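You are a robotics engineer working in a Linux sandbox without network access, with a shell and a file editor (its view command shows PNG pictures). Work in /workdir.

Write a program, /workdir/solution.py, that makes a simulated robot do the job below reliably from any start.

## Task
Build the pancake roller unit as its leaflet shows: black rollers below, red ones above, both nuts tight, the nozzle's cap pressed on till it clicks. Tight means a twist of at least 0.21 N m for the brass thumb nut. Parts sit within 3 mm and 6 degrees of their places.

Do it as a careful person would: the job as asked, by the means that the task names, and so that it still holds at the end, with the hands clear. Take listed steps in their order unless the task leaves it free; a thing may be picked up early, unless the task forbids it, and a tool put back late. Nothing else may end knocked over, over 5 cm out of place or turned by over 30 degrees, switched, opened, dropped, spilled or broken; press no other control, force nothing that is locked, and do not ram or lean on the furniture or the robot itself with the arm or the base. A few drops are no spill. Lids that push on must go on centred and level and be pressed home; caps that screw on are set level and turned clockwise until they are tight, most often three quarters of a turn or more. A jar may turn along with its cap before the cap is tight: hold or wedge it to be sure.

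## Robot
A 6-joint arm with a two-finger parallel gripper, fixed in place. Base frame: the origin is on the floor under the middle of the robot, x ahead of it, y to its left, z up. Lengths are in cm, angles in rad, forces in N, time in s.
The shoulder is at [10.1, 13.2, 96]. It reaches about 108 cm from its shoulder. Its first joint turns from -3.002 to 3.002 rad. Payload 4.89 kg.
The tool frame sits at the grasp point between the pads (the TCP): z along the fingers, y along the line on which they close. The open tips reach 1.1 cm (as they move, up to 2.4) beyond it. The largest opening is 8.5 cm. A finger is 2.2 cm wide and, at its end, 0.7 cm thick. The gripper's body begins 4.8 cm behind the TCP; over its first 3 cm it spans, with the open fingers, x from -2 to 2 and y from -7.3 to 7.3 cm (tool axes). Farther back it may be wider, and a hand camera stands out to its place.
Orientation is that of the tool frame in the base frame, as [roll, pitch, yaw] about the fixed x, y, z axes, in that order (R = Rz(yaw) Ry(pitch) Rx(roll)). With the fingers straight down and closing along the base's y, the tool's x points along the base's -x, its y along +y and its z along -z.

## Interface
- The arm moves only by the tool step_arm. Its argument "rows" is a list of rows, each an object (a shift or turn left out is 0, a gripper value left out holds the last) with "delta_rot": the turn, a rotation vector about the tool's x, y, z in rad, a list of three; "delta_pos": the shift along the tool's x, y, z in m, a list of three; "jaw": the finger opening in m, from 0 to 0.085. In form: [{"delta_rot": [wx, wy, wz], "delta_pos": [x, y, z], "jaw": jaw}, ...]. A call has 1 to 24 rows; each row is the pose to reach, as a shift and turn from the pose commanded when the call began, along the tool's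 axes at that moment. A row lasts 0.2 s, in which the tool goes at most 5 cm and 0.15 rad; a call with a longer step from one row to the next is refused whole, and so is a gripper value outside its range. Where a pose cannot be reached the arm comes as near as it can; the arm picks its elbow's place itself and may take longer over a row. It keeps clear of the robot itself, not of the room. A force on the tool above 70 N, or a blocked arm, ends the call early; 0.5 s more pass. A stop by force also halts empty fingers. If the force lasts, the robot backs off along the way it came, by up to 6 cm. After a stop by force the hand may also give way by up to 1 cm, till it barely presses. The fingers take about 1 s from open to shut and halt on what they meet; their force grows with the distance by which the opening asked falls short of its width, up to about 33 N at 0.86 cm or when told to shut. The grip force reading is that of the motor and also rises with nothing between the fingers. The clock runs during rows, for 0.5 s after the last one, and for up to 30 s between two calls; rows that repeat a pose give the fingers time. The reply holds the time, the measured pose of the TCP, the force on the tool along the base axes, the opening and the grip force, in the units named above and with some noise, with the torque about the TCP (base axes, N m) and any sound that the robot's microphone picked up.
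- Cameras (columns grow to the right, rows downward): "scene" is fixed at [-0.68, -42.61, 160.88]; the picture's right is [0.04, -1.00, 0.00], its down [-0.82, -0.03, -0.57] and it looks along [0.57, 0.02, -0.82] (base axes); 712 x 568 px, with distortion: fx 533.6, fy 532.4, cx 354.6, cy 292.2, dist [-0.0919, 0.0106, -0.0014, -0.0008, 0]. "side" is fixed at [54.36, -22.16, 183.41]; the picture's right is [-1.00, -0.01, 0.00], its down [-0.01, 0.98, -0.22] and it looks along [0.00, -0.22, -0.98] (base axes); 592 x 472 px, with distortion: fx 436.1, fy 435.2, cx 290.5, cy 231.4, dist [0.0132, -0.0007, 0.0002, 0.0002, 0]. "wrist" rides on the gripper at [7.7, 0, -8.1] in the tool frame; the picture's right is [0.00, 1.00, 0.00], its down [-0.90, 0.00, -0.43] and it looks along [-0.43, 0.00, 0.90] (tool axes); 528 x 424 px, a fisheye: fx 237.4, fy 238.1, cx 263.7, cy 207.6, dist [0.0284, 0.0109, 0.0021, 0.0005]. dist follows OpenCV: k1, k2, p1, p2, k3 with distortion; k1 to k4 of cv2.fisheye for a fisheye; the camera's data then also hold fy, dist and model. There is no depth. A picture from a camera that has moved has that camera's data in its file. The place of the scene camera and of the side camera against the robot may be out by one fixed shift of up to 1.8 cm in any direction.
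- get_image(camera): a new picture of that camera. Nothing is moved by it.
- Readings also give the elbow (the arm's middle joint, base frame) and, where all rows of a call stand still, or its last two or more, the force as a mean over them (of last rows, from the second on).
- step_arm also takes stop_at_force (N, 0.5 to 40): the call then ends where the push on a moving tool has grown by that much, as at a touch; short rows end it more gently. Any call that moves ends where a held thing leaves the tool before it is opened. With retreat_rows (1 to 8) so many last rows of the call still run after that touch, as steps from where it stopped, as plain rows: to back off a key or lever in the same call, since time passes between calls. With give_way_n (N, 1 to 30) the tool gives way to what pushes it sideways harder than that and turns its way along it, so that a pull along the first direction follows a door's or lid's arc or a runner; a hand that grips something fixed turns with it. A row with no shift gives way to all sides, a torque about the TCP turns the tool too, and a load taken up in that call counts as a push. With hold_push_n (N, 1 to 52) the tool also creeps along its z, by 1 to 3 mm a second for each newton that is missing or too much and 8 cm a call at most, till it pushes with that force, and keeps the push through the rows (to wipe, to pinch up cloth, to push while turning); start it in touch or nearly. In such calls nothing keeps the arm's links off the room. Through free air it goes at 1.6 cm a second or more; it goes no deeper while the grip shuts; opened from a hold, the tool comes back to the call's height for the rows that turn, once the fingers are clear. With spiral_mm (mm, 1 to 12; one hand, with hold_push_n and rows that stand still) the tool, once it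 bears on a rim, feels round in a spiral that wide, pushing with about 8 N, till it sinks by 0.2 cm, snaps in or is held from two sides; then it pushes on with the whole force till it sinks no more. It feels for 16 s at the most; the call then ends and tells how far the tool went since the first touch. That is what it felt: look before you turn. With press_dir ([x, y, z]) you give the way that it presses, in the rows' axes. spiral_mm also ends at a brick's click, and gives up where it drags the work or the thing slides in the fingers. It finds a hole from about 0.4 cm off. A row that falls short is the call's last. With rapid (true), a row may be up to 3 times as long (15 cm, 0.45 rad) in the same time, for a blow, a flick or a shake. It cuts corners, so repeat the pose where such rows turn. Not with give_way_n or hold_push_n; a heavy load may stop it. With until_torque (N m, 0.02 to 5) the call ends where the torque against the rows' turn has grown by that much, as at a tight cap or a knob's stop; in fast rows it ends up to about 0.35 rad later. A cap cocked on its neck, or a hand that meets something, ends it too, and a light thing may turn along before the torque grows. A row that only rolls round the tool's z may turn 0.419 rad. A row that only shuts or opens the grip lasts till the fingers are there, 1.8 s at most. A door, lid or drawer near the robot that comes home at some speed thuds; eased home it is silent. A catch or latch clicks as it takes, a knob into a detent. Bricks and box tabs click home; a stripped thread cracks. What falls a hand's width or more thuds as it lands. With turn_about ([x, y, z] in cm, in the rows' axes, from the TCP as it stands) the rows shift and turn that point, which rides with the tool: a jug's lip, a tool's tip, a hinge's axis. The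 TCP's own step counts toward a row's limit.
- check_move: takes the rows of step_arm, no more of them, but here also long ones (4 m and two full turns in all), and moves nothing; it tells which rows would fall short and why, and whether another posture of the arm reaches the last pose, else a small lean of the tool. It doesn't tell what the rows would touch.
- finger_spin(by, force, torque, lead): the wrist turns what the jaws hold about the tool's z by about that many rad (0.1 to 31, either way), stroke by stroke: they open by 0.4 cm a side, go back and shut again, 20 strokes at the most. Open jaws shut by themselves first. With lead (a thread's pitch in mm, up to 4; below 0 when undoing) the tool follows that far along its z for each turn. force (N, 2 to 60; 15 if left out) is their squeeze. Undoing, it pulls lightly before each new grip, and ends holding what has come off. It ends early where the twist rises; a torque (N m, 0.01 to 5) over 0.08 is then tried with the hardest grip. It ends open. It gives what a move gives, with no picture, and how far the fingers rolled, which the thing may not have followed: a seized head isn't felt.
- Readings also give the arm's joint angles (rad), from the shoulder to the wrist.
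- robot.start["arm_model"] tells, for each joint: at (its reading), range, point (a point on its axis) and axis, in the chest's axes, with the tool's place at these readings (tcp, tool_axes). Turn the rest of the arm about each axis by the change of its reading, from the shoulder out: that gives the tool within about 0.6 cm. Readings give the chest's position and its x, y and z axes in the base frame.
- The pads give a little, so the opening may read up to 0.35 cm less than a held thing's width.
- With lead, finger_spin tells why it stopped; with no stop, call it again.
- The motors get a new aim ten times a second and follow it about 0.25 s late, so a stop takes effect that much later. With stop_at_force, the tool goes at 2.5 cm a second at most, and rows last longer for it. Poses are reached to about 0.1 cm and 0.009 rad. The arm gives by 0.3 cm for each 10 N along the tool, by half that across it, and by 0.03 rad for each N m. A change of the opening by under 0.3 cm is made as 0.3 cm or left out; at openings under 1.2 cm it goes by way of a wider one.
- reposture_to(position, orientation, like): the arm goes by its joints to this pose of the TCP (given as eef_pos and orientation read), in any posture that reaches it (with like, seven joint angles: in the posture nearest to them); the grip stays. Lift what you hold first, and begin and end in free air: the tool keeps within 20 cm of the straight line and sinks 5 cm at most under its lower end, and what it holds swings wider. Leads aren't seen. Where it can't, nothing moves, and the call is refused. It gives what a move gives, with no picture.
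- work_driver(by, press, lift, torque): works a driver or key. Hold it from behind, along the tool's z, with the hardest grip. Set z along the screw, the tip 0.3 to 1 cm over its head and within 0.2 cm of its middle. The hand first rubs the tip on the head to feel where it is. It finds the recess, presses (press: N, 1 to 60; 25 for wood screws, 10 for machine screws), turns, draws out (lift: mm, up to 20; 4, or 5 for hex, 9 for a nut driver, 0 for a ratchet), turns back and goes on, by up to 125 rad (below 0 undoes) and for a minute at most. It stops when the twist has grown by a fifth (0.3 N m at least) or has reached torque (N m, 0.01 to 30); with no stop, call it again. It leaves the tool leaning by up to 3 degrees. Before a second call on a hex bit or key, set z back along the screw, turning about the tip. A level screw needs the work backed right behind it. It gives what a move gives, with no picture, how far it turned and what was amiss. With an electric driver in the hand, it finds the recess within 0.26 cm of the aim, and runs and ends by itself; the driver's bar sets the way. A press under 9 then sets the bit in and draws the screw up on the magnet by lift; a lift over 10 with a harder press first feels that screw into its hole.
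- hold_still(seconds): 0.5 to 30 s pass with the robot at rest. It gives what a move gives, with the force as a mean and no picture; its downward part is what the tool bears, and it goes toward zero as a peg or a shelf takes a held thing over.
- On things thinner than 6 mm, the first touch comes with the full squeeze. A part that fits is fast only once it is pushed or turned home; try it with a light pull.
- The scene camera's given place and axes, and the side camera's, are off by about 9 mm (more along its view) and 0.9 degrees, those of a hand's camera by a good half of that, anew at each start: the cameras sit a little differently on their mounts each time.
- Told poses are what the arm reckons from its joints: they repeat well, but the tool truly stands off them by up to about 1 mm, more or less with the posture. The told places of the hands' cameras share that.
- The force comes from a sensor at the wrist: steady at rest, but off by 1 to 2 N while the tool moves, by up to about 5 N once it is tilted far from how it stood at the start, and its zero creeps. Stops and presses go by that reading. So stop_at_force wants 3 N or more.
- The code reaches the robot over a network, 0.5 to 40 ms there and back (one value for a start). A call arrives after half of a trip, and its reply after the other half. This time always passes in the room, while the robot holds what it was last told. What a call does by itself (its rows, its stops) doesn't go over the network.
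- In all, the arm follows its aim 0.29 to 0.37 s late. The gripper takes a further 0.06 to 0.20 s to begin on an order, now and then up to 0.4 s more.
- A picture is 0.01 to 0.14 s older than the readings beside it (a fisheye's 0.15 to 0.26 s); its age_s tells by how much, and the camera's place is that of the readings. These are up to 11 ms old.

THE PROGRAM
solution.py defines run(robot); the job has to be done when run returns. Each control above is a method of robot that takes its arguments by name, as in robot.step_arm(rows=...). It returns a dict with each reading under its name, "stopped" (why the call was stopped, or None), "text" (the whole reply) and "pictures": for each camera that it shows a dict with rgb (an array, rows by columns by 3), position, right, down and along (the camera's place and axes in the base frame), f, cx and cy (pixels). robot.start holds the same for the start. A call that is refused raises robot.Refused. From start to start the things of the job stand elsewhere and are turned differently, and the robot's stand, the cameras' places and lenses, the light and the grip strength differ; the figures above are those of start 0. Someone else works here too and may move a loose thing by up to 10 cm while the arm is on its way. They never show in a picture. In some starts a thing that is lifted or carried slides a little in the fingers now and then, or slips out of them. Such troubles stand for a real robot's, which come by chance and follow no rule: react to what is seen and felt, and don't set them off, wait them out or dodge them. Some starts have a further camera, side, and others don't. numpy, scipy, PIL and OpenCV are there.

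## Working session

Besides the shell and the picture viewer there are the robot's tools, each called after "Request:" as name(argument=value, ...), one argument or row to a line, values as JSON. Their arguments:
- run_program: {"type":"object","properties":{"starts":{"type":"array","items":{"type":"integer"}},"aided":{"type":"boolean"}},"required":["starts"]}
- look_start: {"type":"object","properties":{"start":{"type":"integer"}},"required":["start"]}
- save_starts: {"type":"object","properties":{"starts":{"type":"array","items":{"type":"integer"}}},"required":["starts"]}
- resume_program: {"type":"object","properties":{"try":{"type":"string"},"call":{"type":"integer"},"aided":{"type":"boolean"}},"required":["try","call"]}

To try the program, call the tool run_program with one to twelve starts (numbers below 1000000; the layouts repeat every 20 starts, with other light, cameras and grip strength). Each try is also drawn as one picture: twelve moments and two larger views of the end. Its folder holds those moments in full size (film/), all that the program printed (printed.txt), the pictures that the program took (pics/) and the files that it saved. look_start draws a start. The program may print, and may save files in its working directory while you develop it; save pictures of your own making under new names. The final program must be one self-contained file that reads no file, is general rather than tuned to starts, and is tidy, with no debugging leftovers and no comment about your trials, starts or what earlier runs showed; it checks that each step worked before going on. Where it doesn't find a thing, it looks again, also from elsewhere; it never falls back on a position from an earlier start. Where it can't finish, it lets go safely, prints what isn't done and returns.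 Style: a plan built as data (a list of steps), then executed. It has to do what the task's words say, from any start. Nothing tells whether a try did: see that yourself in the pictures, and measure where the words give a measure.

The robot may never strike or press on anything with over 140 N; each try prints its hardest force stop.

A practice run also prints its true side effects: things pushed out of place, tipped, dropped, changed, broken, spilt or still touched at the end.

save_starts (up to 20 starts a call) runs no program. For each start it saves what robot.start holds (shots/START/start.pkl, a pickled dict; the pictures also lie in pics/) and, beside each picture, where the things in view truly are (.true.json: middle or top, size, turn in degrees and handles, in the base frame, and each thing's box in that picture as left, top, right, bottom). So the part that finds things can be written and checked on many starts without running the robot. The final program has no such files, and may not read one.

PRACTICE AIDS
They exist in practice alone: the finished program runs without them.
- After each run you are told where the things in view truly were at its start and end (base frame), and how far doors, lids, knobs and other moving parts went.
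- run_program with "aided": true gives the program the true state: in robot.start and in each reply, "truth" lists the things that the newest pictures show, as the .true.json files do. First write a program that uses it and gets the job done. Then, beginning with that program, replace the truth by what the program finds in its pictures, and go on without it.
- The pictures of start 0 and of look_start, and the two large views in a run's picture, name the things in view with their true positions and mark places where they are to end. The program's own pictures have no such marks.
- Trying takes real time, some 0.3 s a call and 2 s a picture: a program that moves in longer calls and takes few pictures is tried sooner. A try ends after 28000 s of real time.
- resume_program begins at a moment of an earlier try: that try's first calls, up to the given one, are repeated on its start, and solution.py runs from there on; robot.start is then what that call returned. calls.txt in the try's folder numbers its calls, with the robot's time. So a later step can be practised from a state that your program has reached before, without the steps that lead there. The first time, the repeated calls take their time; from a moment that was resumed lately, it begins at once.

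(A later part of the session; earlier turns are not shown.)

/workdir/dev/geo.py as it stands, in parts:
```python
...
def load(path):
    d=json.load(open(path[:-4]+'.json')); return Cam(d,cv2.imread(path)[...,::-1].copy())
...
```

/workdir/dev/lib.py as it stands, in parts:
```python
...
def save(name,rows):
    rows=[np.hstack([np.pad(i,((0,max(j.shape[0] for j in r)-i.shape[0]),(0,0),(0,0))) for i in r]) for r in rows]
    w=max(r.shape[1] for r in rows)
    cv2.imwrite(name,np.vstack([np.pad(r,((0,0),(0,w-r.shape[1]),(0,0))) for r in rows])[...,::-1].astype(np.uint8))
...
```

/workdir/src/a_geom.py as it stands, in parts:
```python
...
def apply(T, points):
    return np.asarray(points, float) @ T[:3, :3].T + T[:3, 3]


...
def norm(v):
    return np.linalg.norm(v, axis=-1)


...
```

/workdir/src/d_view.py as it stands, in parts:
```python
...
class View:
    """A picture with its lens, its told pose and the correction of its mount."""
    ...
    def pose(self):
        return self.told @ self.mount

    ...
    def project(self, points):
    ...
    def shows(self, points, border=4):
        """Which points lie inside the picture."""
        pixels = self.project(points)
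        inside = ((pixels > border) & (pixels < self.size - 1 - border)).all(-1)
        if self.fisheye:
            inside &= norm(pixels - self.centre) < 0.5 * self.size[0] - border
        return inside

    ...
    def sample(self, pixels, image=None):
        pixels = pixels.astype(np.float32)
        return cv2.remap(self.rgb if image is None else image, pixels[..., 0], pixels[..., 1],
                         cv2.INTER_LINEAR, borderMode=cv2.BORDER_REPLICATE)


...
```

Request:
run_program(
  starts=[1,2,4,5,6,7,8,9,10],
  aided=true,
)

```text
start 1: the program ran to its end; ended at 45 s after 29 calls; force stops 0; side effects: none; picture: runs/006_start1/film.png
truly, at the start (base frame, cm): roller frame middle [53.8, -41.0, 80.6], turned -134.0 degrees; crumb pan middle [65.9, -10.6, 74.9], turned -132.0 degrees; black roller middle [87.4, -22.6, 76.5], turned -136.0 degrees; black roller middle [78.5, -31.1, 76.5], turned -136.0 degrees; red roller middle [74.0, -35.4, 76.5], turned -136.0 degrees; red roller middle [82.9, -26.9, 76.5], turned -136.0 degrees; blue spacer middle [29.0, -47.1, 75.6], turned -1.0 degrees; blue spacer middle [58.5, -57.3, 75.6], turned 62.0 degrees; blue spacer middle [53.4, -59.4, 75.6], turned 21.0 degrees; blue spacer middle [32.7, -44.1, 75.6], turned 79.0 degrees; yellow wiper middle [30.1, -52.7, 75.3], turned -45.0 degrees; keeper bar middle [37.6, -65.0, 74.5], turned -127.0 degrees; keeper bar middle [43.9, -71.4, 74.5], turned 56.0 degrees; white bridge middle [36.2, -58.0, 74.5], turned -47.0 degrees; batter nozzle middle [17.9, -56.6, 76.4], turned 93.0 degrees; brass thumb nut middle [49.1, -27.6, 74.8], turned 33.0 degrees
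truly, at the end (base frame, cm): roller frame middle [53.8, -41.0, 80.6], turned -134.0 degrees; crumb pan middle [65.9, -10.6, 74.9], turned -132.0 degrees; black roller middle [87.4, -22.6, 76.5], turned -136.0 degrees; black roller middle [78.5, -31.1, 76.5], turned -136.0 degrees; red roller middle [74.0, -35.4, 76.5], turned -136.0 degrees; red roller middle [82.9, -26.9, 76.5], turned -136.0 degrees; blue spacer middle [29.0, -47.1, 75.6], turned -1.0 degrees; blue spacer middle [58.5, -57.3, 75.6], turned 62.0 degrees; blue spacer middle [53.4, -59.4, 75.6], turned 21.0 degrees; blue spacer middle [32.7, -44.1, 75.6], turned 79.0 degrees; yellow wiper middle [30.1, -52.7, 75.3], turned -45.0 degrees; keeper bar middle [37.6, -65.0, 74.5], turned -127.0 degrees; keeper bar middle [43.9, -71.4, 74.5], turned 56.0 degrees; white bridge middle [36.2, -58.0, 74.5], turned -47.0 degrees; batter nozzle middle [17.9, -56.6, 76.4], turned 93.0 degrees; brass thumb nut middle [49.1, -27.6, 74.8], turned 33.0 degrees

start 2: the program ran to its end; ended at 45 s after 29 calls; force stops 0; side effects: none; picture: runs/006_start2/film.png
truly, at the start (base frame, cm): roller frame middle [68.2, -41.4, 80.6], turned -135.0 degrees; crumb pan middle [77.3, -14.0, 74.9], turned -138.0 degrees; black roller middle [95.5, -18.8, 76.5], turned -116.0 degrees; black roller middle [90.0, -29.9, 76.5], turned -116.0 degrees; red roller middle [87.3, -35.5, 76.5], turned -116.0 degrees; red roller middle [92.8, -24.3, 76.5], turned -116.0 degrees; blue spacer middle [51.2, -43.3, 75.6], turned 6.0 degrees; blue spacer middle [44.4, -46.0, 75.6], turned 151.0 degrees; blue spacer middle [38.3, -48.2, 75.6], turned -116.0 degrees; blue spacer middle [45.8, -61.4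, 75.6], turned 72.0 degrees; yellow wiper middle [51.5, -54.1, 75.3], turned -75.0 degrees; keeper bar middle [54.0, -64.1, 74.5], turned -135.0 degrees; keeper bar middle [60.9, -71.6, 74.5], turned 68.0 degrees; white bridge middle [38.0, -62.8, 74.5], turned 30.0 degrees; batter nozzle middle [77.0, -57.4, 76.4], turned -112.0 degrees; brass thumb nut middle [81.1, -48.6, 74.8], turned 76.0 degrees
truly, at the end (base frame, cm): roller frame middle [68.2, -41.4, 80.6], turned -135.0 degrees; crumb pan middle [77.3, -14.0, 74.9], turned -138.0 degrees; black roller middle [95.5, -18.8, 76.5], turned -116.0 degrees; black roller middle [90.0, -29.9, 76.5], turned -116.0 degrees; red roller middle [87.3, -35.5, 76.5], turned -116.0 degrees; red roller middle [92.8, -24.3, 76.5], turned -116.0 degrees; blue spacer middle [51.2, -43.3, 75.6], turned 6.0 degrees; blue spacer middle [44.4, -46.0, 75.6], turned 151.0 degrees; blue spacer middle [38.3, -48.2, 75.6], turned -116.0 degrees; blue spacer middle [45.8, -61.4, 75.6], turned 72.0 degrees; yellow wiper middle [51.5, -54.1, 75.3], turned -75.0 degrees; keeper bar middle [54.0, -64.1, 74.5], turned -135.0 degrees; keeper bar middle [60.9, -71.6, 74.5], turned 68.0 degrees; white bridge middle [38.0, -62.8, 74.5], turned 30.0 degrees; batter nozzle middle [77.0, -57.4, 76.4], turned -112.0 degrees; brass thumb nut middle [81.1, -48.6, 74.8], turned 76.0 degrees

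start 4: the program ran to its end; ended at 42 s after 29 calls; force stops 0; side effects: none; picture: runs/006_start4/film.png
truly, at the start (base frame, cm): roller frame middle [68.8, -39.9, 80.6], turned -136.0 degrees; crumb pan middle [78.0, -14.7, 74.9], turned 39.0 degrees; black roller middle [96.6, -18.8, 76.5], turned -133.0 degrees; black roller middle [88.2, -27.9, 76.5], turned -133.0 degrees; red roller middle [84.0, -32.5, 76.5], turned -133.0 degrees; red roller middle [92.4, -23.4, 76.5], turned -133.0 degrees; blue spacer middle [39.8, -54.3, 75.6], turned -165.0 degrees; blue spacer middle [44.0, -63.9, 75.6], turned 53.0 degrees; blue spacer middle [50.2, -61.1, 75.6], turned -8.0 degrees; blue spacer middle [45.0, -71.1, 75.6], turned 78.0 degrees; yellow wiper middle [40.4, -40.9, 75.3], turned -44.0 degrees; keeper bar middle [55.0, -62.3, 74.5], turned -132.0 degrees; keeper bar middle [58.5, -78.6, 74.5], turned 132.0 degrees; white bridge middle [51.0, -52.2, 74.5], turned -38.0 degrees; batter nozzle middle [44.9, -46.5, 76.4], turned 98.0 degrees; brass thumb nut middle [61.0, -23.8, 74.8], turned -61.0 degrees
truly, at the end (base frame, cm): roller frame middle [68.8, -39.9, 80.6], turned -136.0 degrees; crumb pan middle [78.0, -14.7, 74.9], turned 39.0 degrees; black roller middle [96.6, -18.8, 76.5], turned -133.0 degrees; black roller middle [88.2, -27.9, 76.5], turned -133.0 degrees; red roller middle [84.0, -32.5, 76.5], turned -133.0 degrees; red roller middle [92.4, -23.4, 76.5], turned -133.0 degrees; blue spacer middle [39.8, -54.3, 75.6], turned -165.0 degrees; blue spacer middle [44.0, -63.9, 75.6], turned 53.0 degrees; blue spacer middle [50.2, -61.1, 75.6], turned -8.0 degrees; blue spacer middle [45.0, -71.1,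 75.6], turned 78.0 degrees; yellow wiper middle [40.4, -40.9, 75.3], turned -44.0 degrees; keeper bar middle [55.0, -62.3, 74.5], turned -132.0 degrees; keeper bar middle [58.5, -78.6, 74.5], turned 132.0 degrees; white bridge middle [51.0, -52.2, 74.5], turned -38.0 degrees; batter nozzle middle [44.9, -46.5, 76.4], turned 98.0 degrees; brass thumb nut middle [61.0, -23.8, 74.8], turned -61.0 degrees

start 5: the program ran to its end; ended at 46 s after 30 calls; force stops 0; side effects: none; picture: runs/006_start5/film.png
truly, at the start (base frame, cm): roller frame middle [68.1, -40.9, 80.6], turned -135.0 degrees; crumb pan middle [77.1, -11.9, 74.9], turned -137.0 degrees; black roller middle [95.7, -17.7, 76.5], turned -127.0 degrees; black roller middle [88.2, -27.6, 76.5], turned -127.0 degrees; red roller middle [84.5, -32.6, 76.5], turned -127.0 degrees; red roller middle [92.0, -22.7, 76.5], turned -127.0 degrees; blue spacer middle [62.7, -25.7, 75.6], turned -125.0 degrees; blue spacer middle [44.2, -46.4, 75.6], turned -155.0 degrees; blue spacer middle [69.6, -54.2, 75.6], turned -52.0 degrees; blue spacer middle [51.0, -48.5, 75.6], turned 154.0 degrees; yellow wiper middle [72.1, -57.6, 75.3], turned -50.0 degrees; keeper bar middle [55.6, -70.1, 74.5], turned -129.0 degrees; keeper bar middle [53.1, -63.5, 74.5], turned -147.0 degrees; white bridge middle [40.0, -55.3, 74.5], turned 20.0 degrees; batter nozzle middle [45.8, -40.1, 76.4], turned -128.0 degrees; brass thumb nut middle [58.3, -29.2, 74.8], turned 77.0 degrees
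truly, at the end (base frame, cm): roller frame middle [68.1, -40.9, 80.6], turned -135.0 degrees; crumb pan middle [77.1, -11.9, 74.9], turned -137.0 degrees; black roller middle [95.7, -17.7, 76.5], turned -127.0 degrees; black roller middle [88.2, -27.6, 76.5], turned -127.0 degrees; red roller middle [84.5, -32.6, 76.5], turned -127.0 degrees; red roller middle [92.0, -22.7, 76.5], turned -127.0 degrees; blue spacer middle [62.7, -25.7, 75.6], turned -125.0 degrees; blue spacer middle [44.2, -46.4, 75.6], turned -155.0 degrees; blue spacer middle [69.6, -54.2, 75.6], turned -52.0 degrees; blue spacer middle [51.0, -48.5, 75.6], turned 154.0 degrees; yellow wiper middle [72.1, -57.6, 75.3], turned -50.0 degrees; keeper bar middle [55.6, -70.1, 74.5], turned -129.0 degrees; keeper bar middle [53.1, -63.5, 74.5], turned -147.0 degrees; white bridge middle [40.0, -55.3, 74.5], turned 20.0 degrees; batter nozzle middle [45.8, -40.1, 76.4], turned -128.0 degrees; brass thumb nut middle [58.3, -29.2, 74.8], turned 77.0 degrees

start 6: the program ran to its end; ended at 43 s after 29 calls; force stops 0; side effects: none; picture: runs/006_start6/film.png
truly, at the start (base frame, cm): roller frame middle [67.8, -40.6, 80.6], turned -134.0 degrees; crumb pan middle [79.3, -11.7, 74.9], turned -128.0 degrees; black roller middle [98.0, -21.8, 76.5], turned -131.0 degrees; black roller middle [89.9, -31.2, 76.5], turned -131.0 degrees; red roller middle [85.8, -35.8, 76.5], turned -131.0 degrees; red roller middle [94.0, -26.5, 76.5], turned -131.0 degrees; blue spacer middle [53.8, -46.6, 75.6], turned -109.0 degrees; blue spacer middle [45.4, -42.6, 75.6], turned -81.0 degrees; blue spacer middle [37.1, -50.6, 75.6], turned -13.0 degrees; blue spacer middle [45.9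, -74.2, 75.6], turned -132.0 degrees; yellow wiper middle [34.5, -60.8, 75.3], turned 37.0 degrees; keeper bar middle [53.6, -61.8, 74.5], turned -128.0 degrees; keeper bar middle [69.2, -78.7, 74.5], turned -54.0 degrees; white bridge middle [47.0, -56.9, 74.5], turned -27.0 degrees; batter nozzle middle [79.9, -48.2, 76.4], turned -89.0 degrees; brass thumb nut middle [58.4, -29.5, 74.8], turned 167.0 degrees
truly, at the end (base frame, cm): roller frame middle [67.8, -40.6, 80.6], turned -134.0 degrees; crumb pan middle [79.3, -11.7, 74.9], turned -128.0 degrees; black roller middle [98.0, -21.8, 76.5], turned -131.0 degrees; black roller middle [89.9, -31.2, 76.5], turned -131.0 degrees; red roller middle [85.8, -35.8, 76.5], turned -131.0 degrees; red roller middle [94.0, -26.5, 76.5], turned -131.0 degrees; blue spacer middle [53.8, -46.6, 75.6], turned -109.0 degrees; blue spacer middle [45.4, -42.6, 75.6], turned -81.0 degrees; blue spacer middle [37.1, -50.6, 75.6], turned -13.0 degrees; blue spacer middle [45.9, -74.2, 75.6], turned -132.0 degrees; yellow wiper middle [34.5, -60.8, 75.3], turned 37.0 degrees; keeper bar middle [53.6, -61.8, 74.5], turned -128.0 degrees; keeper bar middle [69.2, -78.7, 74.5], turned -54.0 degrees; white bridge middle [47.0, -56.9, 74.5], turned -27.0 degrees; batter nozzle middle [79.9, -48.2, 76.4], turned -89.0 degrees; brass thumb nut middle [58.4, -29.5, 74.8], turned 167.0 degrees

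start 7: the program ran to its end; ended at 43 s after 29 calls; force stops 0; side effects: none; picture: runs/006_start7/film.png
truly, at the start (base frame, cm): roller frame middle [60.1, -39.9, 80.6], turned -140.0 degrees; crumb pan middle [69.2, -8.0, 74.9], turned -120.0 degrees; black roller middle [88.7, -15.8, 76.5], turned -128.0 degrees; black roller middle [81.0, -25.5, 76.5], turned -128.0 degrees; red roller middle [77.1, -30.4, 76.5], turned -128.0 degrees; red roller middle [84.8, -20.7, 76.5], turned -128.0 degrees; blue spacer middle [42.9, -59.4, 75.6], turned 56.0 degrees; blue spacer middle [59.4, -22.7, 75.6], turned 79.0 degrees; blue spacer middle [38.9, -39.7, 75.6], turned -90.0 degrees; blue spacer middle [26.2, -44.6, 75.6], turned 57.0 degrees; yellow wiper middle [23.2, -53.0, 75.3], turned -147.0 degrees; keeper bar middle [49.4, -73.7, 74.5], turned 32.0 degrees; keeper bar middle [47.7, -64.7, 74.5], turned -135.0 degrees; white bridge middle [38.9, -54.4, 74.5], turned -45.0 degrees; batter nozzle middle [49.1, -53.0, 76.4], turned 126.0 degrees; brass thumb nut middle [46.6, -26.9, 74.8], turned 132.0 degrees
truly, at the end (base frame, cm): roller frame middle [60.1, -39.9, 80.6], turned -140.0 degrees; crumb pan middle [69.2, -8.0, 74.9], turned -120.0 degrees; black roller middle [88.7, -15.8, 76.5], turned -128.0 degrees; black roller middle [81.0, -25.5, 76.5], turned -128.0 degrees; red roller middle [77.1, -30.4, 76.5], turned -128.0 degrees; red roller middle [84.8, -20.7, 76.5], turned -128.0 degrees; blue spacer middle [42.9, -59.4, 75.6], turned 56.0 degrees; blue spacer middle [59.4, -22.7, 75.6], turned 79.0 degrees; blue spacer middle [38.9, -39.7, 75.6], turned -90.0 degrees; blue spacer middle [26.2, -44.6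, 75.6], turned 57.0 degrees; yellow wiper middle [23.2, -53.0, 75.3], turned -147.0 degrees; keeper bar middle [49.4, -73.7, 74.5], turned 32.0 degrees; keeper bar middle [47.7, -64.7, 74.5], turned -135.0 degrees; white bridge middle [38.9, -54.4, 74.5], turned -45.0 degrees; batter nozzle middle [49.1, -53.0, 76.4], turned 126.0 degrees; brass thumb nut middle [46.6, -26.9, 74.8], turned 132.0 degrees

start 8: the program ran to its end; ended at 42 s after 28 calls; force stops 0; side effects: none; picture: runs/006_start8/film.png
truly, at the start (base frame, cm): roller frame middle [70.8, -46.7, 80.6], turned 31.0 degrees; crumb pan middle [82.2, -10.6, 74.9], turned -139.0 degrees; black roller middle [97.5, -21.7, 76.5], turned -145.0 degrees; black roller middle [87.3, -28.8, 76.5], turned -145.0 degrees; red roller middle [82.2, -32.3, 76.5], turned -145.0 degrees; red roller middle [92.4, -25.3, 76.5], turned -145.0 degrees; blue spacer middle [67.3, -28.0, 75.6], turned -29.0 degrees; blue spacer middle [53.6, -30.0, 75.6], turned -17.0 degrees; blue spacer middle [41.1, -65.8, 75.6], turned 167.0 degrees; blue spacer middle [32.3, -50.1, 75.6], turned -18.0 degrees; yellow wiper middle [41.8, -55.9, 75.3], turned -23.0 degrees; keeper bar middle [51.8, -66.8, 74.5], turned -133.0 degrees; keeper bar middle [57.3, -70.7, 74.5], turned -123.0 degrees; white bridge middle [51.1, -59.7, 74.5], turned -42.0 degrees; batter nozzle middle [46.7, -45.6, 76.4], turned -19.0 degrees; brass thumb nut middle [63.1, -33.8, 74.8], turned -169.0 degrees
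truly, at the end (base frame, cm): roller frame middle [70.8, -46.7, 80.6], turned 31.0 degrees; crumb pan middle [82.2, -10.6, 74.9], turned -139.0 degrees; black roller middle [97.5, -21.7, 76.5], turned -145.0 degrees; black roller middle [87.3, -28.8, 76.5], turned -145.0 degrees; red roller middle [82.2, -32.3, 76.5], turned -145.0 degrees; red roller middle [92.4, -25.3, 76.5], turned -145.0 degrees; blue spacer middle [67.3, -28.0, 75.6], turned -29.0 degrees; blue spacer middle [53.6, -30.0, 75.6], turned -17.0 degrees; blue spacer middle [41.1, -65.8, 75.6], turned 167.0 degrees; blue spacer middle [32.3, -50.1, 75.6], turned -18.0 degrees; yellow wiper middle [41.8, -55.9, 75.3], turned -23.0 degrees; keeper bar middle [51.8, -66.8, 74.5], turned -133.0 degrees; keeper bar middle [57.3, -70.7, 74.5], turned -123.0 degrees; white bridge middle [51.1, -59.7, 74.5], turned -42.0 degrees; batter nozzle middle [46.7, -45.6, 76.4], turned -19.0 degrees; brass thumb nut middle [63.1, -33.8, 74.8], turned -169.0 degrees

start 9: the program ran to its end; ended at 45 s after 29 calls; force stops 0; side effects: none; picture: runs/006_start9/film.png
truly, at the start (base frame, cm): roller frame middle [70.6, -43.8, 80.6], turned 49.0 degrees; crumb pan middle [79.7, -13.4, 74.9], turned -138.0 degrees; black roller middle [100.5, -22.0, 76.5], turned -146.0 degrees; black roller middle [90.1, -28.8, 76.5], turned -146.0 degrees; red roller middle [84.9, -32.2, 76.5], turned -146.0 degrees; red roller middle [95.3, -25.4, 76.5], turned -146.0 degrees; blue spacer middle [56.0, -41.7, 75.6], turned 34.0 degrees; blue spacer middle [38.3, -61.5, 75.6], turned -63.0 degrees; blue spacer middle [32.1, -57.2, 75.6], turned 28.0 degrees; blue spacer middle [43.7, -40.9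, 75.6], turned -58.0 degrees; yellow wiper middle [43.8, -53.2, 75.3], turned -20.0 degrees; keeper bar middle [52.9, -64.0, 74.5], turned -135.0 degrees; keeper bar middle [60.0, -70.7, 74.5], turned -137.0 degrees; white bridge middle [52.7, -56.1, 74.5], turned -46.0 degrees; batter nozzle middle [34.0, -48.3, 76.4], turned 133.0 degrees; brass thumb nut middle [66.3, -26.7, 74.8], turned 107.0 degrees
truly, at the end (base frame, cm): roller frame middle [70.6, -43.8, 80.6], turned 49.0 degrees; crumb pan middle [79.7, -13.4, 74.9], turned -138.0 degrees; black roller middle [100.5, -22.0, 76.5], turned -146.0 degrees; black roller middle [90.1, -28.8, 76.5], turned -146.0 degrees; red roller middle [84.9, -32.2, 76.5], turned -146.0 degrees; red roller middle [95.3, -25.4, 76.5], turned -146.0 degrees; blue spacer middle [56.0, -41.7, 75.6], turned 34.0 degrees; blue spacer middle [38.3, -61.5, 75.6], turned -63.0 degrees; blue spacer middle [32.1, -57.2, 75.6], turned 28.0 degrees; blue spacer middle [43.7, -40.9, 75.6], turned -58.0 degrees; yellow wiper middle [43.8, -53.2, 75.3], turned -20.0 degrees; keeper bar middle [52.9, -64.0, 74.5], turned -135.0 degrees; keeper bar middle [60.0, -70.7, 74.5], turned -137.0 degrees; white bridge middle [52.7, -56.1, 74.5], turned -46.0 degrees; batter nozzle middle [34.0, -48.3, 76.4], turned 133.0 degrees; brass thumb nut middle [66.3, -26.7, 74.8], turned 107.0 degrees

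start 10: the program ran to its end; ended at 44 s after 29 calls; force stops 0; side effects: none; picture: runs/006_start10/film.png
truly, at the start (base frame, cm): roller frame middle [67.7, -55.2, 80.6], turned 142.0 degrees; crumb pan middle [77.6, -24.8, 74.9], turned 35.0 degrees; black roller middle [93.3, -34.8, 76.5], turned -139.0 degrees; black roller middle [83.9, -42.9, 76.5], turned -139.0 degrees; red roller middle [79.3, -47.0, 76.5], turned -139.0 degrees; red roller middle [88.6, -38.8, 76.5], turned -139.0 degrees; blue spacer middle [59.9, -32.9, 75.6], turned -61.0 degrees; blue spacer middle [52.2, -63.4, 75.6], turned 166.0 degrees; blue spacer middle [45.4, -65.6, 75.6], turned 47.0 degrees; blue spacer middle [48.4, -59.1, 75.6], turned 47.0 degrees; yellow wiper middle [33.0, -66.0, 75.3], turned 135.0 degrees; keeper bar middle [50.5, -75.8, 74.5], turned -130.0 degrees; keeper bar middle [58.6, -75.4, 74.5], turned -133.0 degrees; white bridge middle [39.1, -73.9, 74.5], turned -48.0 degrees; batter nozzle middle [34.8, -56.1, 76.4], turned -122.0 degrees; brass thumb nut middle [69.6, -39.4, 74.8], turned 89.0 degrees
truly, at the end (base frame, cm): roller frame middle [67.7, -55.2, 80.6], turned 142.0 degrees; crumb pan middle [77.6, -24.8, 74.9], turned 35.0 degrees; black roller middle [93.3, -34.8, 76.5], turned -139.0 degrees; black roller middle [83.9, -42.9, 76.5], turned -139.0 degrees; red roller middle [79.3, -47.0, 76.5], turned -139.0 degrees; red roller middle [88.6, -38.8, 76.5], turned -139.0 degrees; blue spacer middle [59.9, -32.9, 75.6], turned -61.0 degrees; blue spacer middle [52.2, -63.4, 75.6], turned 166.0 degrees; blue spacer middle [45.4, -65.6, 75.6], turned 47.0 degrees; blue spacer middle [48.4, -59.1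, 75.6], turned 47.0 degrees; yellow wiper middle [33.0, -66.0, 75.3], turned 135.0 degrees; keeper bar middle [50.5, -75.8, 74.5], turned -130.0 degrees; keeper bar middle [58.6, -75.4, 74.5], turned -133.0 degrees; white bridge middle [39.1, -73.9, 74.5], turned -48.0 degrees; batter nozzle middle [34.8, -56.1, 76.4], turned -122.0 degrees; brass thumb nut middle [69.6, -39.4, 74.8], turned 89.0 degrees
```

Request:
run_program(
  starts=[11,12,13,14,15,16,17,18,19],
  aided=true,
)

```text
start 11: the program ran to its end; ended at 43 s after 29 calls; force stops 0; side effects: none; picture: runs/007_start11/film.png
truly, at the start (base frame, cm): roller frame middle [63.0, -42.8, 80.6], turned -141.0 degrees; crumb pan middle [72.0, -13.7, 74.9], turned -139.0 degrees; black roller middle [91.2, -17.5, 76.5], turned -135.0 degrees; black roller middle [82.4, -26.3, 76.5], turned -135.0 degrees; red roller middle [78.0, -30.6, 76.5], turned -135.0 degrees; red roller middle [86.8, -21.9, 76.5], turned -135.0 degrees; blue spacer middle [38.4, -42.9, 75.6], turned -53.0 degrees; blue spacer middle [57.6, -58.7, 75.6], turned -26.0 degrees; blue spacer middle [51.7, -52.1, 75.6], turned -41.0 degrees; blue spacer middle [24.6, -59.5, 75.6], turned -70.0 degrees; yellow wiper middle [32.9, -53.7, 75.3], turned -46.0 degrees; keeper bar middle [44.5, -66.3, 74.5], turned 35.0 degrees; keeper bar middle [49.8, -70.2, 74.5], turned -138.0 degrees; white bridge middle [40.1, -58.3, 74.5], turned -56.0 degrees; batter nozzle middle [64.0, -59.5, 76.4], turned 19.0 degrees; brass thumb nut middle [61.0, -23.6, 74.8], turned 30.0 degrees
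truly, at the end (base frame, cm): roller frame middle [63.0, -42.8, 80.6], turned -141.0 degrees; crumb pan middle [72.0, -13.7, 74.9], turned -139.0 degrees; black roller middle [91.2, -17.5, 76.5], turned -135.0 degrees; black roller middle [82.4, -26.3, 76.5], turned -135.0 degrees; red roller middle [78.0, -30.6, 76.5], turned -135.0 degrees; red roller middle [86.8, -21.9, 76.5], turned -135.0 degrees; blue spacer middle [38.4, -42.9, 75.6], turned -53.0 degrees; blue spacer middle [57.6, -58.7, 75.6], turned -26.0 degrees; blue spacer middle [51.7, -52.1, 75.6], turned -41.0 degrees; blue spacer middle [24.6, -59.5, 75.6], turned -70.0 degrees; yellow wiper middle [32.9, -53.7, 75.3], turned -46.0 degrees; keeper bar middle [44.5, -66.3, 74.5], turned 35.0 degrees; keeper bar middle [49.8, -70.2, 74.5], turned -138.0 degrees; white bridge middle [40.1, -58.3, 74.5], turned -56.0 degrees; batter nozzle middle [64.0, -59.5, 76.4], turned 19.0 degrees; brass thumb nut middle [61.0, -23.6, 74.8], turned 30.0 degrees

start 12: the program ran to its end; ended at 44 s after 29 calls; force stops 0; side effects: none; picture: runs/007_start12/film.png
truly, at the start (base frame, cm): roller frame middle [68.2, -41.4, 80.6], turned -135.0 degrees; crumb pan middle [75.5, -17.3, 74.9], turned -129.0 degrees; black roller middle [97.2, -21.0, 76.5], turned -128.0 degrees; black roller middle [89.6, -30.8, 76.5], turned -128.0 degrees; red roller middle [85.7, -35.6, 76.5], turned -128.0 degrees; red roller middle [93.4, -25.9, 76.5], turned -128.0 degrees; blue spacer middle [60.3, -22.6, 75.6], turned 82.0 degrees; blue spacer middle [48.9, -55.8, 75.6], turned 148.0 degrees; blue spacer middle [53.7, -53.6, 75.6], turned 37.0 degrees; blue spacer middle [37.8, -53.7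, 75.6], turned 59.0 degrees; yellow wiper middle [43.3, -45.3, 75.3], turned -61.0 degrees; keeper bar middle [52.7, -67.2, 74.5], turned -128.0 degrees; keeper bar middle [61.7, -70.6, 74.5], turned -129.0 degrees; white bridge middle [37.3, -63.5, 74.5], turned 57.0 degrees; batter nozzle middle [58.1, -32.9, 76.4], turned 115.0 degrees; brass thumb nut middle [63.4, -57.0, 74.8], turned -111.0 degrees
truly, at the end (base frame, cm): roller frame middle [68.2, -41.4, 80.6], turned -135.0 degrees; crumb pan middle [75.5, -17.3, 74.9], turned -129.0 degrees; black roller middle [97.2, -21.0, 76.5], turned -128.0 degrees; black roller middle [89.6, -30.8, 76.5], turned -128.0 degrees; red roller middle [85.7, -35.6, 76.5], turned -128.0 degrees; red roller middle [93.4, -25.9, 76.5], turned -128.0 degrees; blue spacer middle [60.3, -22.6, 75.6], turned 82.0 degrees; blue spacer middle [48.9, -55.8, 75.6], turned 148.0 degrees; blue spacer middle [53.7, -53.6, 75.6], turned 37.0 degrees; blue spacer middle [37.8, -53.7, 75.6], turned 59.0 degrees; yellow wiper middle [43.3, -45.3, 75.3], turned -61.0 degrees; keeper bar middle [52.7, -67.2, 74.5], turned -128.0 degrees; keeper bar middle [61.7, -70.6, 74.5], turned -129.0 degrees; white bridge middle [37.3, -63.5, 74.5], turned 57.0 degrees; batter nozzle middle [58.1, -32.9, 76.4], turned 115.0 degrees; brass thumb nut middle [63.4, -57.0, 74.8], turned -111.0 degrees

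start 13: the program ran to its end; ended at 47 s after 30 calls; force stops 0; side effects: none; picture: runs/007_start13/film.png
truly, at the start (base frame, cm): roller frame middle [59.0, -48.3, 80.6], turned -136.0 degrees; crumb pan middle [70.9, -18.9, 74.9], turned -127.0 degrees; black roller middle [90.3, -30.0, 76.5], turned -150.0 degrees; black roller middle [79.5, -36.1, 76.5], turned -150.0 degrees; red roller middle [74.1, -39.2, 76.5], turned -150.0 degrees; red roller middle [84.9, -33.0, 76.5], turned -150.0 degrees; blue spacer middle [47.1, -66.0, 75.6], turned -55.0 degrees; blue spacer middle [35.1, -53.5, 75.6], turned -42.0 degrees; blue spacer middle [47.8, -61.0, 75.6], turned -85.0 degrees; blue spacer middle [27.6, -67.4, 75.6], turned 153.0 degrees; yellow wiper middle [38.8, -58.2, 75.3], turned -42.0 degrees; keeper bar middle [46.9, -71.2, 74.5], turned -135.0 degrees; keeper bar middle [54.8, -84.1, 74.5], turned 88.0 degrees; white bridge middle [38.0, -67.1, 74.5], turned -39.0 degrees; batter nozzle middle [44.3, -40.4, 76.4], turned 138.0 degrees; brass thumb nut middle [52.4, -37.0, 74.8], turned -122.0 degrees
truly, at the end (base frame, cm): roller frame middle [59.0, -48.3, 80.6], turned -136.0 degrees; crumb pan middle [70.9, -18.9, 74.9], turned -127.0 degrees; black roller middle [90.3, -30.0, 76.5], turned -150.0 degrees; black roller middle [79.5, -36.1, 76.5], turned -150.0 degrees; red roller middle [74.1, -39.2, 76.5], turned -150.0 degrees; red roller middle [84.9, -33.0, 76.5], turned -150.0 degrees; blue spacer middle [47.1, -66.0, 75.6], turned -55.0 degrees; blue spacer middle [35.1, -53.5, 75.6], turned -42.0 degrees; blue spacer middle [47.8, -61.0, 75.6], turned -85.0 degrees; blue spacer middle [27.6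, -67.4, 75.6], turned 153.0 degrees; yellow wiper middle [38.8, -58.2, 75.3], turned -42.0 degrees; keeper bar middle [46.9, -71.2, 74.5], turned -135.0 degrees; keeper bar middle [54.8, -84.1, 74.5], turned 88.0 degrees; white bridge middle [38.0, -67.1, 74.5], turned -39.0 degrees; batter nozzle middle [44.3, -40.4, 76.4], turned 138.0 degrees; brass thumb nut middle [52.4, -37.0, 74.8], turned -122.0 degrees

start 14: the program ran to its end; ended at 46 s after 30 calls; force stops 0; side effects: none; picture: runs/007_start14/film.png
truly, at the start (base frame, cm): roller frame middle [57.2, -51.0, 80.6], turned -128.0 degrees; crumb pan middle [65.5, -18.9, 74.9], turned -130.0 degrees; black roller middle [83.2, -23.6, 76.5], turned -132.0 degrees; black roller middle [74.9, -32.9, 76.5], turned -132.0 degrees; red roller middle [70.8, -37.5, 76.5], turned -132.0 degrees; red roller middle [79.0, -28.2, 76.5], turned -132.0 degrees; blue spacer middle [59.9, -67.7, 75.6], turned -67.0 degrees; blue spacer middle [51.6, -76.0, 75.6], turned -128.0 degrees; blue spacer middle [41.5, -58.5, 75.6], turned 80.0 degrees; blue spacer middle [22.4, -66.6, 75.6], turned 48.0 degrees; yellow wiper middle [24.8, -59.6, 75.3], turned -157.0 degrees; keeper bar middle [40.8, -71.7, 74.5], turned 45.0 degrees; keeper bar middle [44.4, -75.4, 74.5], turned -138.0 degrees; white bridge middle [34.2, -67.6, 74.5], turned 137.0 degrees; batter nozzle middle [64.0, -62.5, 76.4], turned 49.0 degrees; brass thumb nut middle [75.8, -51.8, 74.8], turned 93.0 degrees
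truly, at the end (base frame, cm): roller frame middle [57.2, -51.0, 80.6], turned -128.0 degrees; crumb pan middle [65.5, -18.9, 74.9], turned -130.0 degrees; black roller middle [83.2, -23.6, 76.5], turned -132.0 degrees; black roller middle [74.9, -32.9, 76.5], turned -132.0 degrees; red roller middle [70.8, -37.5, 76.5], turned -132.0 degrees; red roller middle [79.0, -28.2, 76.5], turned -132.0 degrees; blue spacer middle [59.9, -67.7, 75.6], turned -67.0 degrees; blue spacer middle [51.6, -76.0, 75.6], turned -128.0 degrees; blue spacer middle [41.5, -58.5, 75.6], turned 80.0 degrees; blue spacer middle [22.4, -66.6, 75.6], turned 48.0 degrees; yellow wiper middle [24.8, -59.6, 75.3], turned -157.0 degrees; keeper bar middle [40.8, -71.7, 74.5], turned 45.0 degrees; keeper bar middle [44.4, -75.4, 74.5], turned -138.0 degrees; white bridge middle [34.2, -67.6, 74.5], turned 137.0 degrees; batter nozzle middle [64.0, -62.5, 76.4], turned 49.0 degrees; brass thumb nut middle [75.8, -51.8, 74.8], turned 93.0 degrees

start 15: the program ran to its end; ended at 43 s after 29 calls; force stops 0; side effects: none; picture: runs/007_start15/film.png
truly, at the start (base frame, cm): roller frame middle [61.4, -45.1, 80.6], turned 49.0 degrees; crumb pan middle [74.6, -10.4, 74.9], turned -139.0 degrees; black roller middle [86.8, -20.3, 76.5], turned -133.0 degrees; black roller middle [78.3, -29.3, 76.5], turned -133.0 degrees; red roller middle [74.0, -33.8, 76.5], turned -133.0 degrees; red roller middle [82.5, -24.8, 76.5], turned -133.0 degrees; blue spacer middle [58.4, -32.0, 75.6], turned -150.0 degrees; blue spacer middle [31.1, -64.0, 75.6], turned 116.0 degrees; blue spacer middle [24.1, -59.1, 75.6], turned -19.0 degrees; blue spacer middle [41.2,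 -64.5, 75.6], turned 54.0 degrees; yellow wiper middle [33.2, -50.4, 75.3], turned -67.0 degrees; keeper bar middle [46.9, -64.1, 74.5], turned -135.0 degrees; keeper bar middle [48.2, -71.6, 74.5], turned 60.0 degrees; white bridge middle [41.4, -57.8, 74.5], turned 138.0 degrees; batter nozzle middle [55.2, -21.8, 76.4], turned -39.0 degrees; brass thumb nut middle [40.4, -40.6, 74.8], turned 92.0 degrees
truly, at the end (base frame, cm): roller frame middle [61.4, -45.1, 80.6], turned 49.0 degrees; crumb pan middle [74.6, -10.4, 74.9], turned -139.0 degrees; black roller middle [86.8, -20.3, 76.5], turned -133.0 degrees; black roller middle [78.3, -29.3, 76.5], turned -133.0 degrees; red roller middle [74.0, -33.8, 76.5], turned -133.0 degrees; red roller middle [82.5, -24.8, 76.5], turned -133.0 degrees; blue spacer middle [58.4, -32.0, 75.6], turned -150.0 degrees; blue spacer middle [31.1, -64.0, 75.6], turned 116.0 degrees; blue spacer middle [24.1, -59.1, 75.6], turned -19.0 degrees; blue spacer middle [41.2, -64.5, 75.6], turned 54.0 degrees; yellow wiper middle [33.2, -50.4, 75.3], turned -67.0 degrees; keeper bar middle [46.9, -64.1, 74.5], turned -135.0 degrees; keeper bar middle [48.2, -71.6, 74.5], turned 60.0 degrees; white bridge middle [41.4, -57.8, 74.5], turned 138.0 degrees; batter nozzle middle [55.2, -21.8, 76.4], turned -39.0 degrees; brass thumb nut middle [40.4, -40.6, 74.8], turned 92.0 degrees

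start 16: the program ran to its end; ended at 42 s after 28 calls; force stops 0; side effects: none; picture: runs/007_start16/film.png
truly, at the start (base frame, cm): roller frame middle [64.8, -31.4, 80.6], turned -139.0 degrees; crumb pan middle [76.0, -4.0, 74.9], turned -133.0 degrees; black roller middle [92.5, -9.9, 76.5], turned -129.0 degrees; black roller middle [84.7, -19.6, 76.5], turned -129.0 degrees; red roller middle [80.9, -24.4, 76.5], turned -129.0 degrees; red roller middle [88.6, -14.7, 76.5], turned -129.0 degrees; blue spacer middle [35.6, -40.4, 75.6], turned 93.0 degrees; blue spacer middle [46.9, -33.8, 75.6], turned -4.0 degrees; blue spacer middle [32.9, -45.4, 75.6], turned 138.0 degrees; blue spacer middle [28.2, -47.1, 75.6], turned -179.0 degrees; yellow wiper middle [41.3, -43.6, 75.3], turned -45.0 degrees; keeper bar middle [47.9, -55.8, 74.5], turned -143.0 degrees; keeper bar middle [57.1, -56.8, 74.5], turned -140.0 degrees; white bridge middle [45.9, -46.0, 74.5], turned 139.0 degrees; batter nozzle middle [67.7, 1.3, 76.4], turned -118.0 degrees; brass thumb nut middle [71.2, -46.6, 74.8], turned -90.0 degrees
truly, at the end (base frame, cm): roller frame middle [64.8, -31.4, 80.6], turned -139.0 degrees; crumb pan middle [76.0, -4.0, 74.9], turned -133.0 degrees; black roller middle [92.5, -9.9, 76.5], turned -129.0 degrees; black roller middle [84.7, -19.6, 76.5], turned -129.0 degrees; red roller middle [80.9, -24.4, 76.5], turned -129.0 degrees; red roller middle [88.6, -14.7, 76.5], turned -129.0 degrees; blue spacer middle [35.6, -40.4, 75.6], turned 93.0 degrees; blue spacer middle [46.9, -33.8, 75.6], turned -4.0 degrees; blue spacer middle [32.9, -45.4, 75.6], turned 138.0 degrees; blue spacer middle [28.2, -47.1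, 75.6], turned -179.0 degrees; yellow wiper middle [41.3, -43.6, 75.3], turned -45.0 degrees; keeper bar middle [47.9, -55.8, 74.5], turned -143.0 degrees; keeper bar middle [57.1, -56.8, 74.5], turned -140.0 degrees; white bridge middle [45.9, -46.0, 74.5], turned 139.0 degrees; batter nozzle middle [67.7, 1.3, 76.4], turned -118.0 degrees; brass thumb nut middle [71.2, -46.6, 74.8], turned -90.0 degrees

start 17: the program ran to its end; ended at 43 s after 29 calls; force stops 0; side effects: none; picture: runs/007_start17/film.png
truly, at the start (base frame, cm): roller frame middle [61.7, -45.2, 80.6], turned -138.0 degrees; crumb pan middle [71.8, -13.5, 74.9], turned -136.0 degrees; black roller middle [90.3, -23.7, 76.5], turned -151.0 degrees; black roller middle [79.4, -29.6, 76.5], turned -151.0 degrees; red roller middle [73.9, -32.6, 76.5], turned -151.0 degrees; red roller middle [84.8, -26.6, 76.5], turned -151.0 degrees; blue spacer middle [46.5, -50.1, 75.6], turned 92.0 degrees; blue spacer middle [59.7, -65.0, 75.6], turned -98.0 degrees; blue spacer middle [36.2, -39.6, 75.6], turned -89.0 degrees; blue spacer middle [43.4, -45.7, 75.6], turned -115.0 degrees; yellow wiper middle [28.5, -52.7, 75.3], turned -149.0 degrees; keeper bar middle [46.6, -63.4, 74.5], turned 40.0 degrees; keeper bar middle [50.8, -67.9, 74.5], turned -138.0 degrees; white bridge middle [39.4, -60.6, 74.5], turned -40.0 degrees; batter nozzle middle [57.9, -20.9, 76.4], turned 107.0 degrees; brass thumb nut middle [48.5, -29.1, 74.8], turned 55.0 degrees
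truly, at the end (base frame, cm): roller frame middle [61.7, -45.2, 80.6], turned -138.0 degrees; crumb pan middle [71.8, -13.5, 74.9], turned -136.0 degrees; black roller middle [90.3, -23.7, 76.5], turned -151.0 degrees; black roller middle [79.4, -29.6, 76.5], turned -151.0 degrees; red roller middle [73.9, -32.6, 76.5], turned -151.0 degrees; red roller middle [84.8, -26.6, 76.5], turned -151.0 degrees; blue spacer middle [46.5, -50.1, 75.6], turned 92.0 degrees; blue spacer middle [59.7, -65.0, 75.6], turned -98.0 degrees; blue spacer middle [36.2, -39.6, 75.6], turned -89.0 degrees; blue spacer middle [43.4, -45.7, 75.6], turned -115.0 degrees; yellow wiper middle [28.5, -52.7, 75.3], turned -149.0 degrees; keeper bar middle [46.6, -63.4, 74.5], turned 40.0 degrees; keeper bar middle [50.8, -67.9, 74.5], turned -138.0 degrees; white bridge middle [39.4, -60.6, 74.5], turned -40.0 degrees; batter nozzle middle [57.9, -20.9, 76.4], turned 107.0 degrees; brass thumb nut middle [48.5, -29.1, 74.8], turned 55.0 degrees

start 18: the program ran to its end; ended at 44 s after 29 calls; force stops 0; side effects: none; picture: runs/007_start18/film.png
truly, at the start (base frame, cm): roller frame middle [57.9, -35.4, 80.6], turned -30.0 degrees; crumb pan middle [69.0, -3.3, 74.9], turned 52.0 degrees; black roller middle [91.0, -10.0, 76.5], turned -138.0 degrees; black roller middle [81.7, -18.3, 76.5], turned -138.0 degrees; red roller middle [77.1, -22.4, 76.5], turned -138.0 degrees; red roller middle [86.4, -14.1, 76.5], turned -138.0 degrees; blue spacer middle [31.7, -31.7, 75.6], turned 16.0 degrees; blue spacer middle [34.4, -46.9, 75.6], turned -103.0 degrees; blue spacer middle [29.0, -35.5, 75.6], turned 55.0 degrees; blue spacer middle [20.2, -45.6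, 75.6], turned -124.0 degrees; yellow wiper middle [30.7, -39.0, 75.3], turned -42.0 degrees; keeper bar middle [52.9, -62.1, 74.5], turned -167.0 degrees; keeper bar middle [36.8, -63.4, 74.5], turned 137.0 degrees; white bridge middle [41.0, -52.0, 74.5], turned -33.0 degrees; batter nozzle middle [40.2, -19.0, 76.4], turned -34.0 degrees; brass thumb nut middle [49.5, -17.6, 74.8], turned 5.0 degrees
truly, at the end (base frame, cm): roller frame middle [57.9, -35.4, 80.6], turned -30.0 degrees; crumb pan middle [69.0, -3.3, 74.9], turned 52.0 degrees; black roller middle [91.0, -10.0, 76.5], turned -138.0 degrees; black roller middle [81.7, -18.3, 76.5], turned -138.0 degrees; red roller middle [77.1, -22.4, 76.5], turned -138.0 degrees; red roller middle [86.4, -14.1, 76.5], turned -138.0 degrees; blue spacer middle [31.7, -31.7, 75.6], turned 16.0 degrees; blue spacer middle [34.4, -46.9, 75.6], turned -103.0 degrees; blue spacer middle [29.0, -35.5, 75.6], turned 55.0 degrees; blue spacer middle [20.2, -45.6, 75.6], turned -124.0 degrees; yellow wiper middle [30.7, -39.0, 75.3], turned -42.0 degrees; keeper bar middle [52.9, -62.1, 74.5], turned -167.0 degrees; keeper bar middle [36.8, -63.4, 74.5], turned 137.0 degrees; white bridge middle [41.0, -52.0, 74.5], turned -33.0 degrees; batter nozzle middle [40.2, -19.0, 76.4], turned -34.0 degrees; brass thumb nut middle [49.5, -17.6, 74.8], turned 5.0 degrees

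start 19: the program ran to its end; ended at 43 s after 29 calls; force stops 0; side effects: none; picture: runs/007_start19/film.png
truly, at the start (base frame, cm): roller frame middle [73.0, -45.7, 80.6], turned 52.0 degrees; crumb pan middle [81.6, -14.3, 74.9], turned -133.0 degrees; black roller middle [102.5, -22.1, 76.5], turned -142.0 degrees; black roller middle [92.8, -29.8, 76.5], turned -142.0 degrees; red roller middle [87.9, -33.6, 76.5], turned -142.0 degrees; red roller middle [97.6, -25.9, 76.5], turned -142.0 degrees; blue spacer middle [50.5, -51.4, 75.6], turned 50.0 degrees; blue spacer middle [44.3, -51.0, 75.6], turned 86.0 degrees; blue spacer middle [49.4, -47.1, 75.6], turned -134.0 degrees; blue spacer middle [60.0, -33.3, 75.6], turned 47.0 degrees; yellow wiper middle [42.4, -68.8, 75.3], turned -152.0 degrees; keeper bar middle [56.0, -70.1, 74.5], turned -128.0 degrees; keeper bar middle [69.7, -83.8, 74.5], turned -77.0 degrees; white bridge middle [53.3, -61.1, 74.5], turned -59.0 degrees; batter nozzle middle [34.6, -55.0, 76.4], turned 0.0 degrees; brass thumb nut middle [67.7, -30.3, 74.8], turned -1.0 degrees
truly, at the end (base frame, cm): roller frame middle [73.0, -45.7, 80.6], turned 52.0 degrees; crumb pan middle [81.6, -14.3, 74.9], turned -133.0 degrees; black roller middle [102.5, -22.1, 76.5], turned -142.0 degrees; black roller middle [92.8, -29.8, 76.5], turned -142.0 degrees; red roller middle [87.9, -33.6, 76.5], turned -142.0 degrees; red roller middle [97.6, -25.9, 76.5], turned -142.0 degrees; blue spacer middle [50.5, -51.4, 75.6], turned 50.0 degrees; blue spacer middle [44.3, -51.0, 75.6], turned 86.0 degrees; blue spacer middle [49.4, -47.1, 75.6], turned -134.0 degrees; blue spacer middle [60.0, -33.3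, 75.6], turned 47.0 degrees; yellow wiper middle [42.4, -68.8, 75.3], turned -152.0 degrees; keeper bar middle [56.0, -70.1, 74.5], turned -128.0 degrees; keeper bar middle [69.7, -83.8, 74.5], turned -77.0 degrees; white bridge middle [53.3, -61.1, 74.5], turned -59.0 degrees; batter nozzle middle [34.6, -55.0, 76.4], turned 0.0 degrees; brass thumb nut middle [67.7, -30.3, 74.8], turned -1.0 degrees
```

```bash
cd /workdir/dev; cat > data.py <<'E'
from lib import *
def loadpic(f):
    d=json.load(open(f[:-4]+'.json')); d['rgb']=cv2.imread(f)[...,::-1].copy(); return d
def rundir(s): return glob.glob(f'/workdir/runs/00[567]_start{s}')[0]
def pics(s): return [loadpic(f) for f in sorted(glob.glob(rundir(s)+'/pics/*_wrist.png'))[1:]]
def start(s): return pickle.load(open(f'/workdir/shots/{s}/start.pkl','rb'))
def truth(s):
    th={}
    for f in glob.glob(f'/workdir/shots/{s}/pics/*.true.json'):
        for t in json.load(open(f))['things']: th[(t['name'],tuple(t['centre']))]=t
    return list(th.values())
E
cat > mos.py <<'E'
from data import *
rows=[]
for ss in ((3,6),(13,14),(16,19)):
    r=[]
    for s in ss:
        P=pics(s); V=[View(p) for p in P[:10]]
        T=pose((62,-44,75),np.radians(45)); xr,yr,res=(-55,55),(-35,30),.125
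        xs=np.arange(*xr,res); ys=np.arange(yr[1],yr[0],-res); A,B=np.meshgrid(xs,ys); G=apply(T,np.stack([A,B,0*A],-1))
        best=np.zeros(A.shape); out=np.zeros(A.shape+(3,),np.float32)
        for v in V:
            uv=v.project(G); w=(v.eye[2]-75)/norm(G-v.eye)*v.shows(G)*(uv[...,1]<245)
            m=w>best; out[m]=v.sample(uv)[m]; best=np.maximum(best,w)
        r.append(out)
    rows.append(r)
save('/tmp/a.png',rows)
E
python3 mos.py
```

```text
(no output)
```

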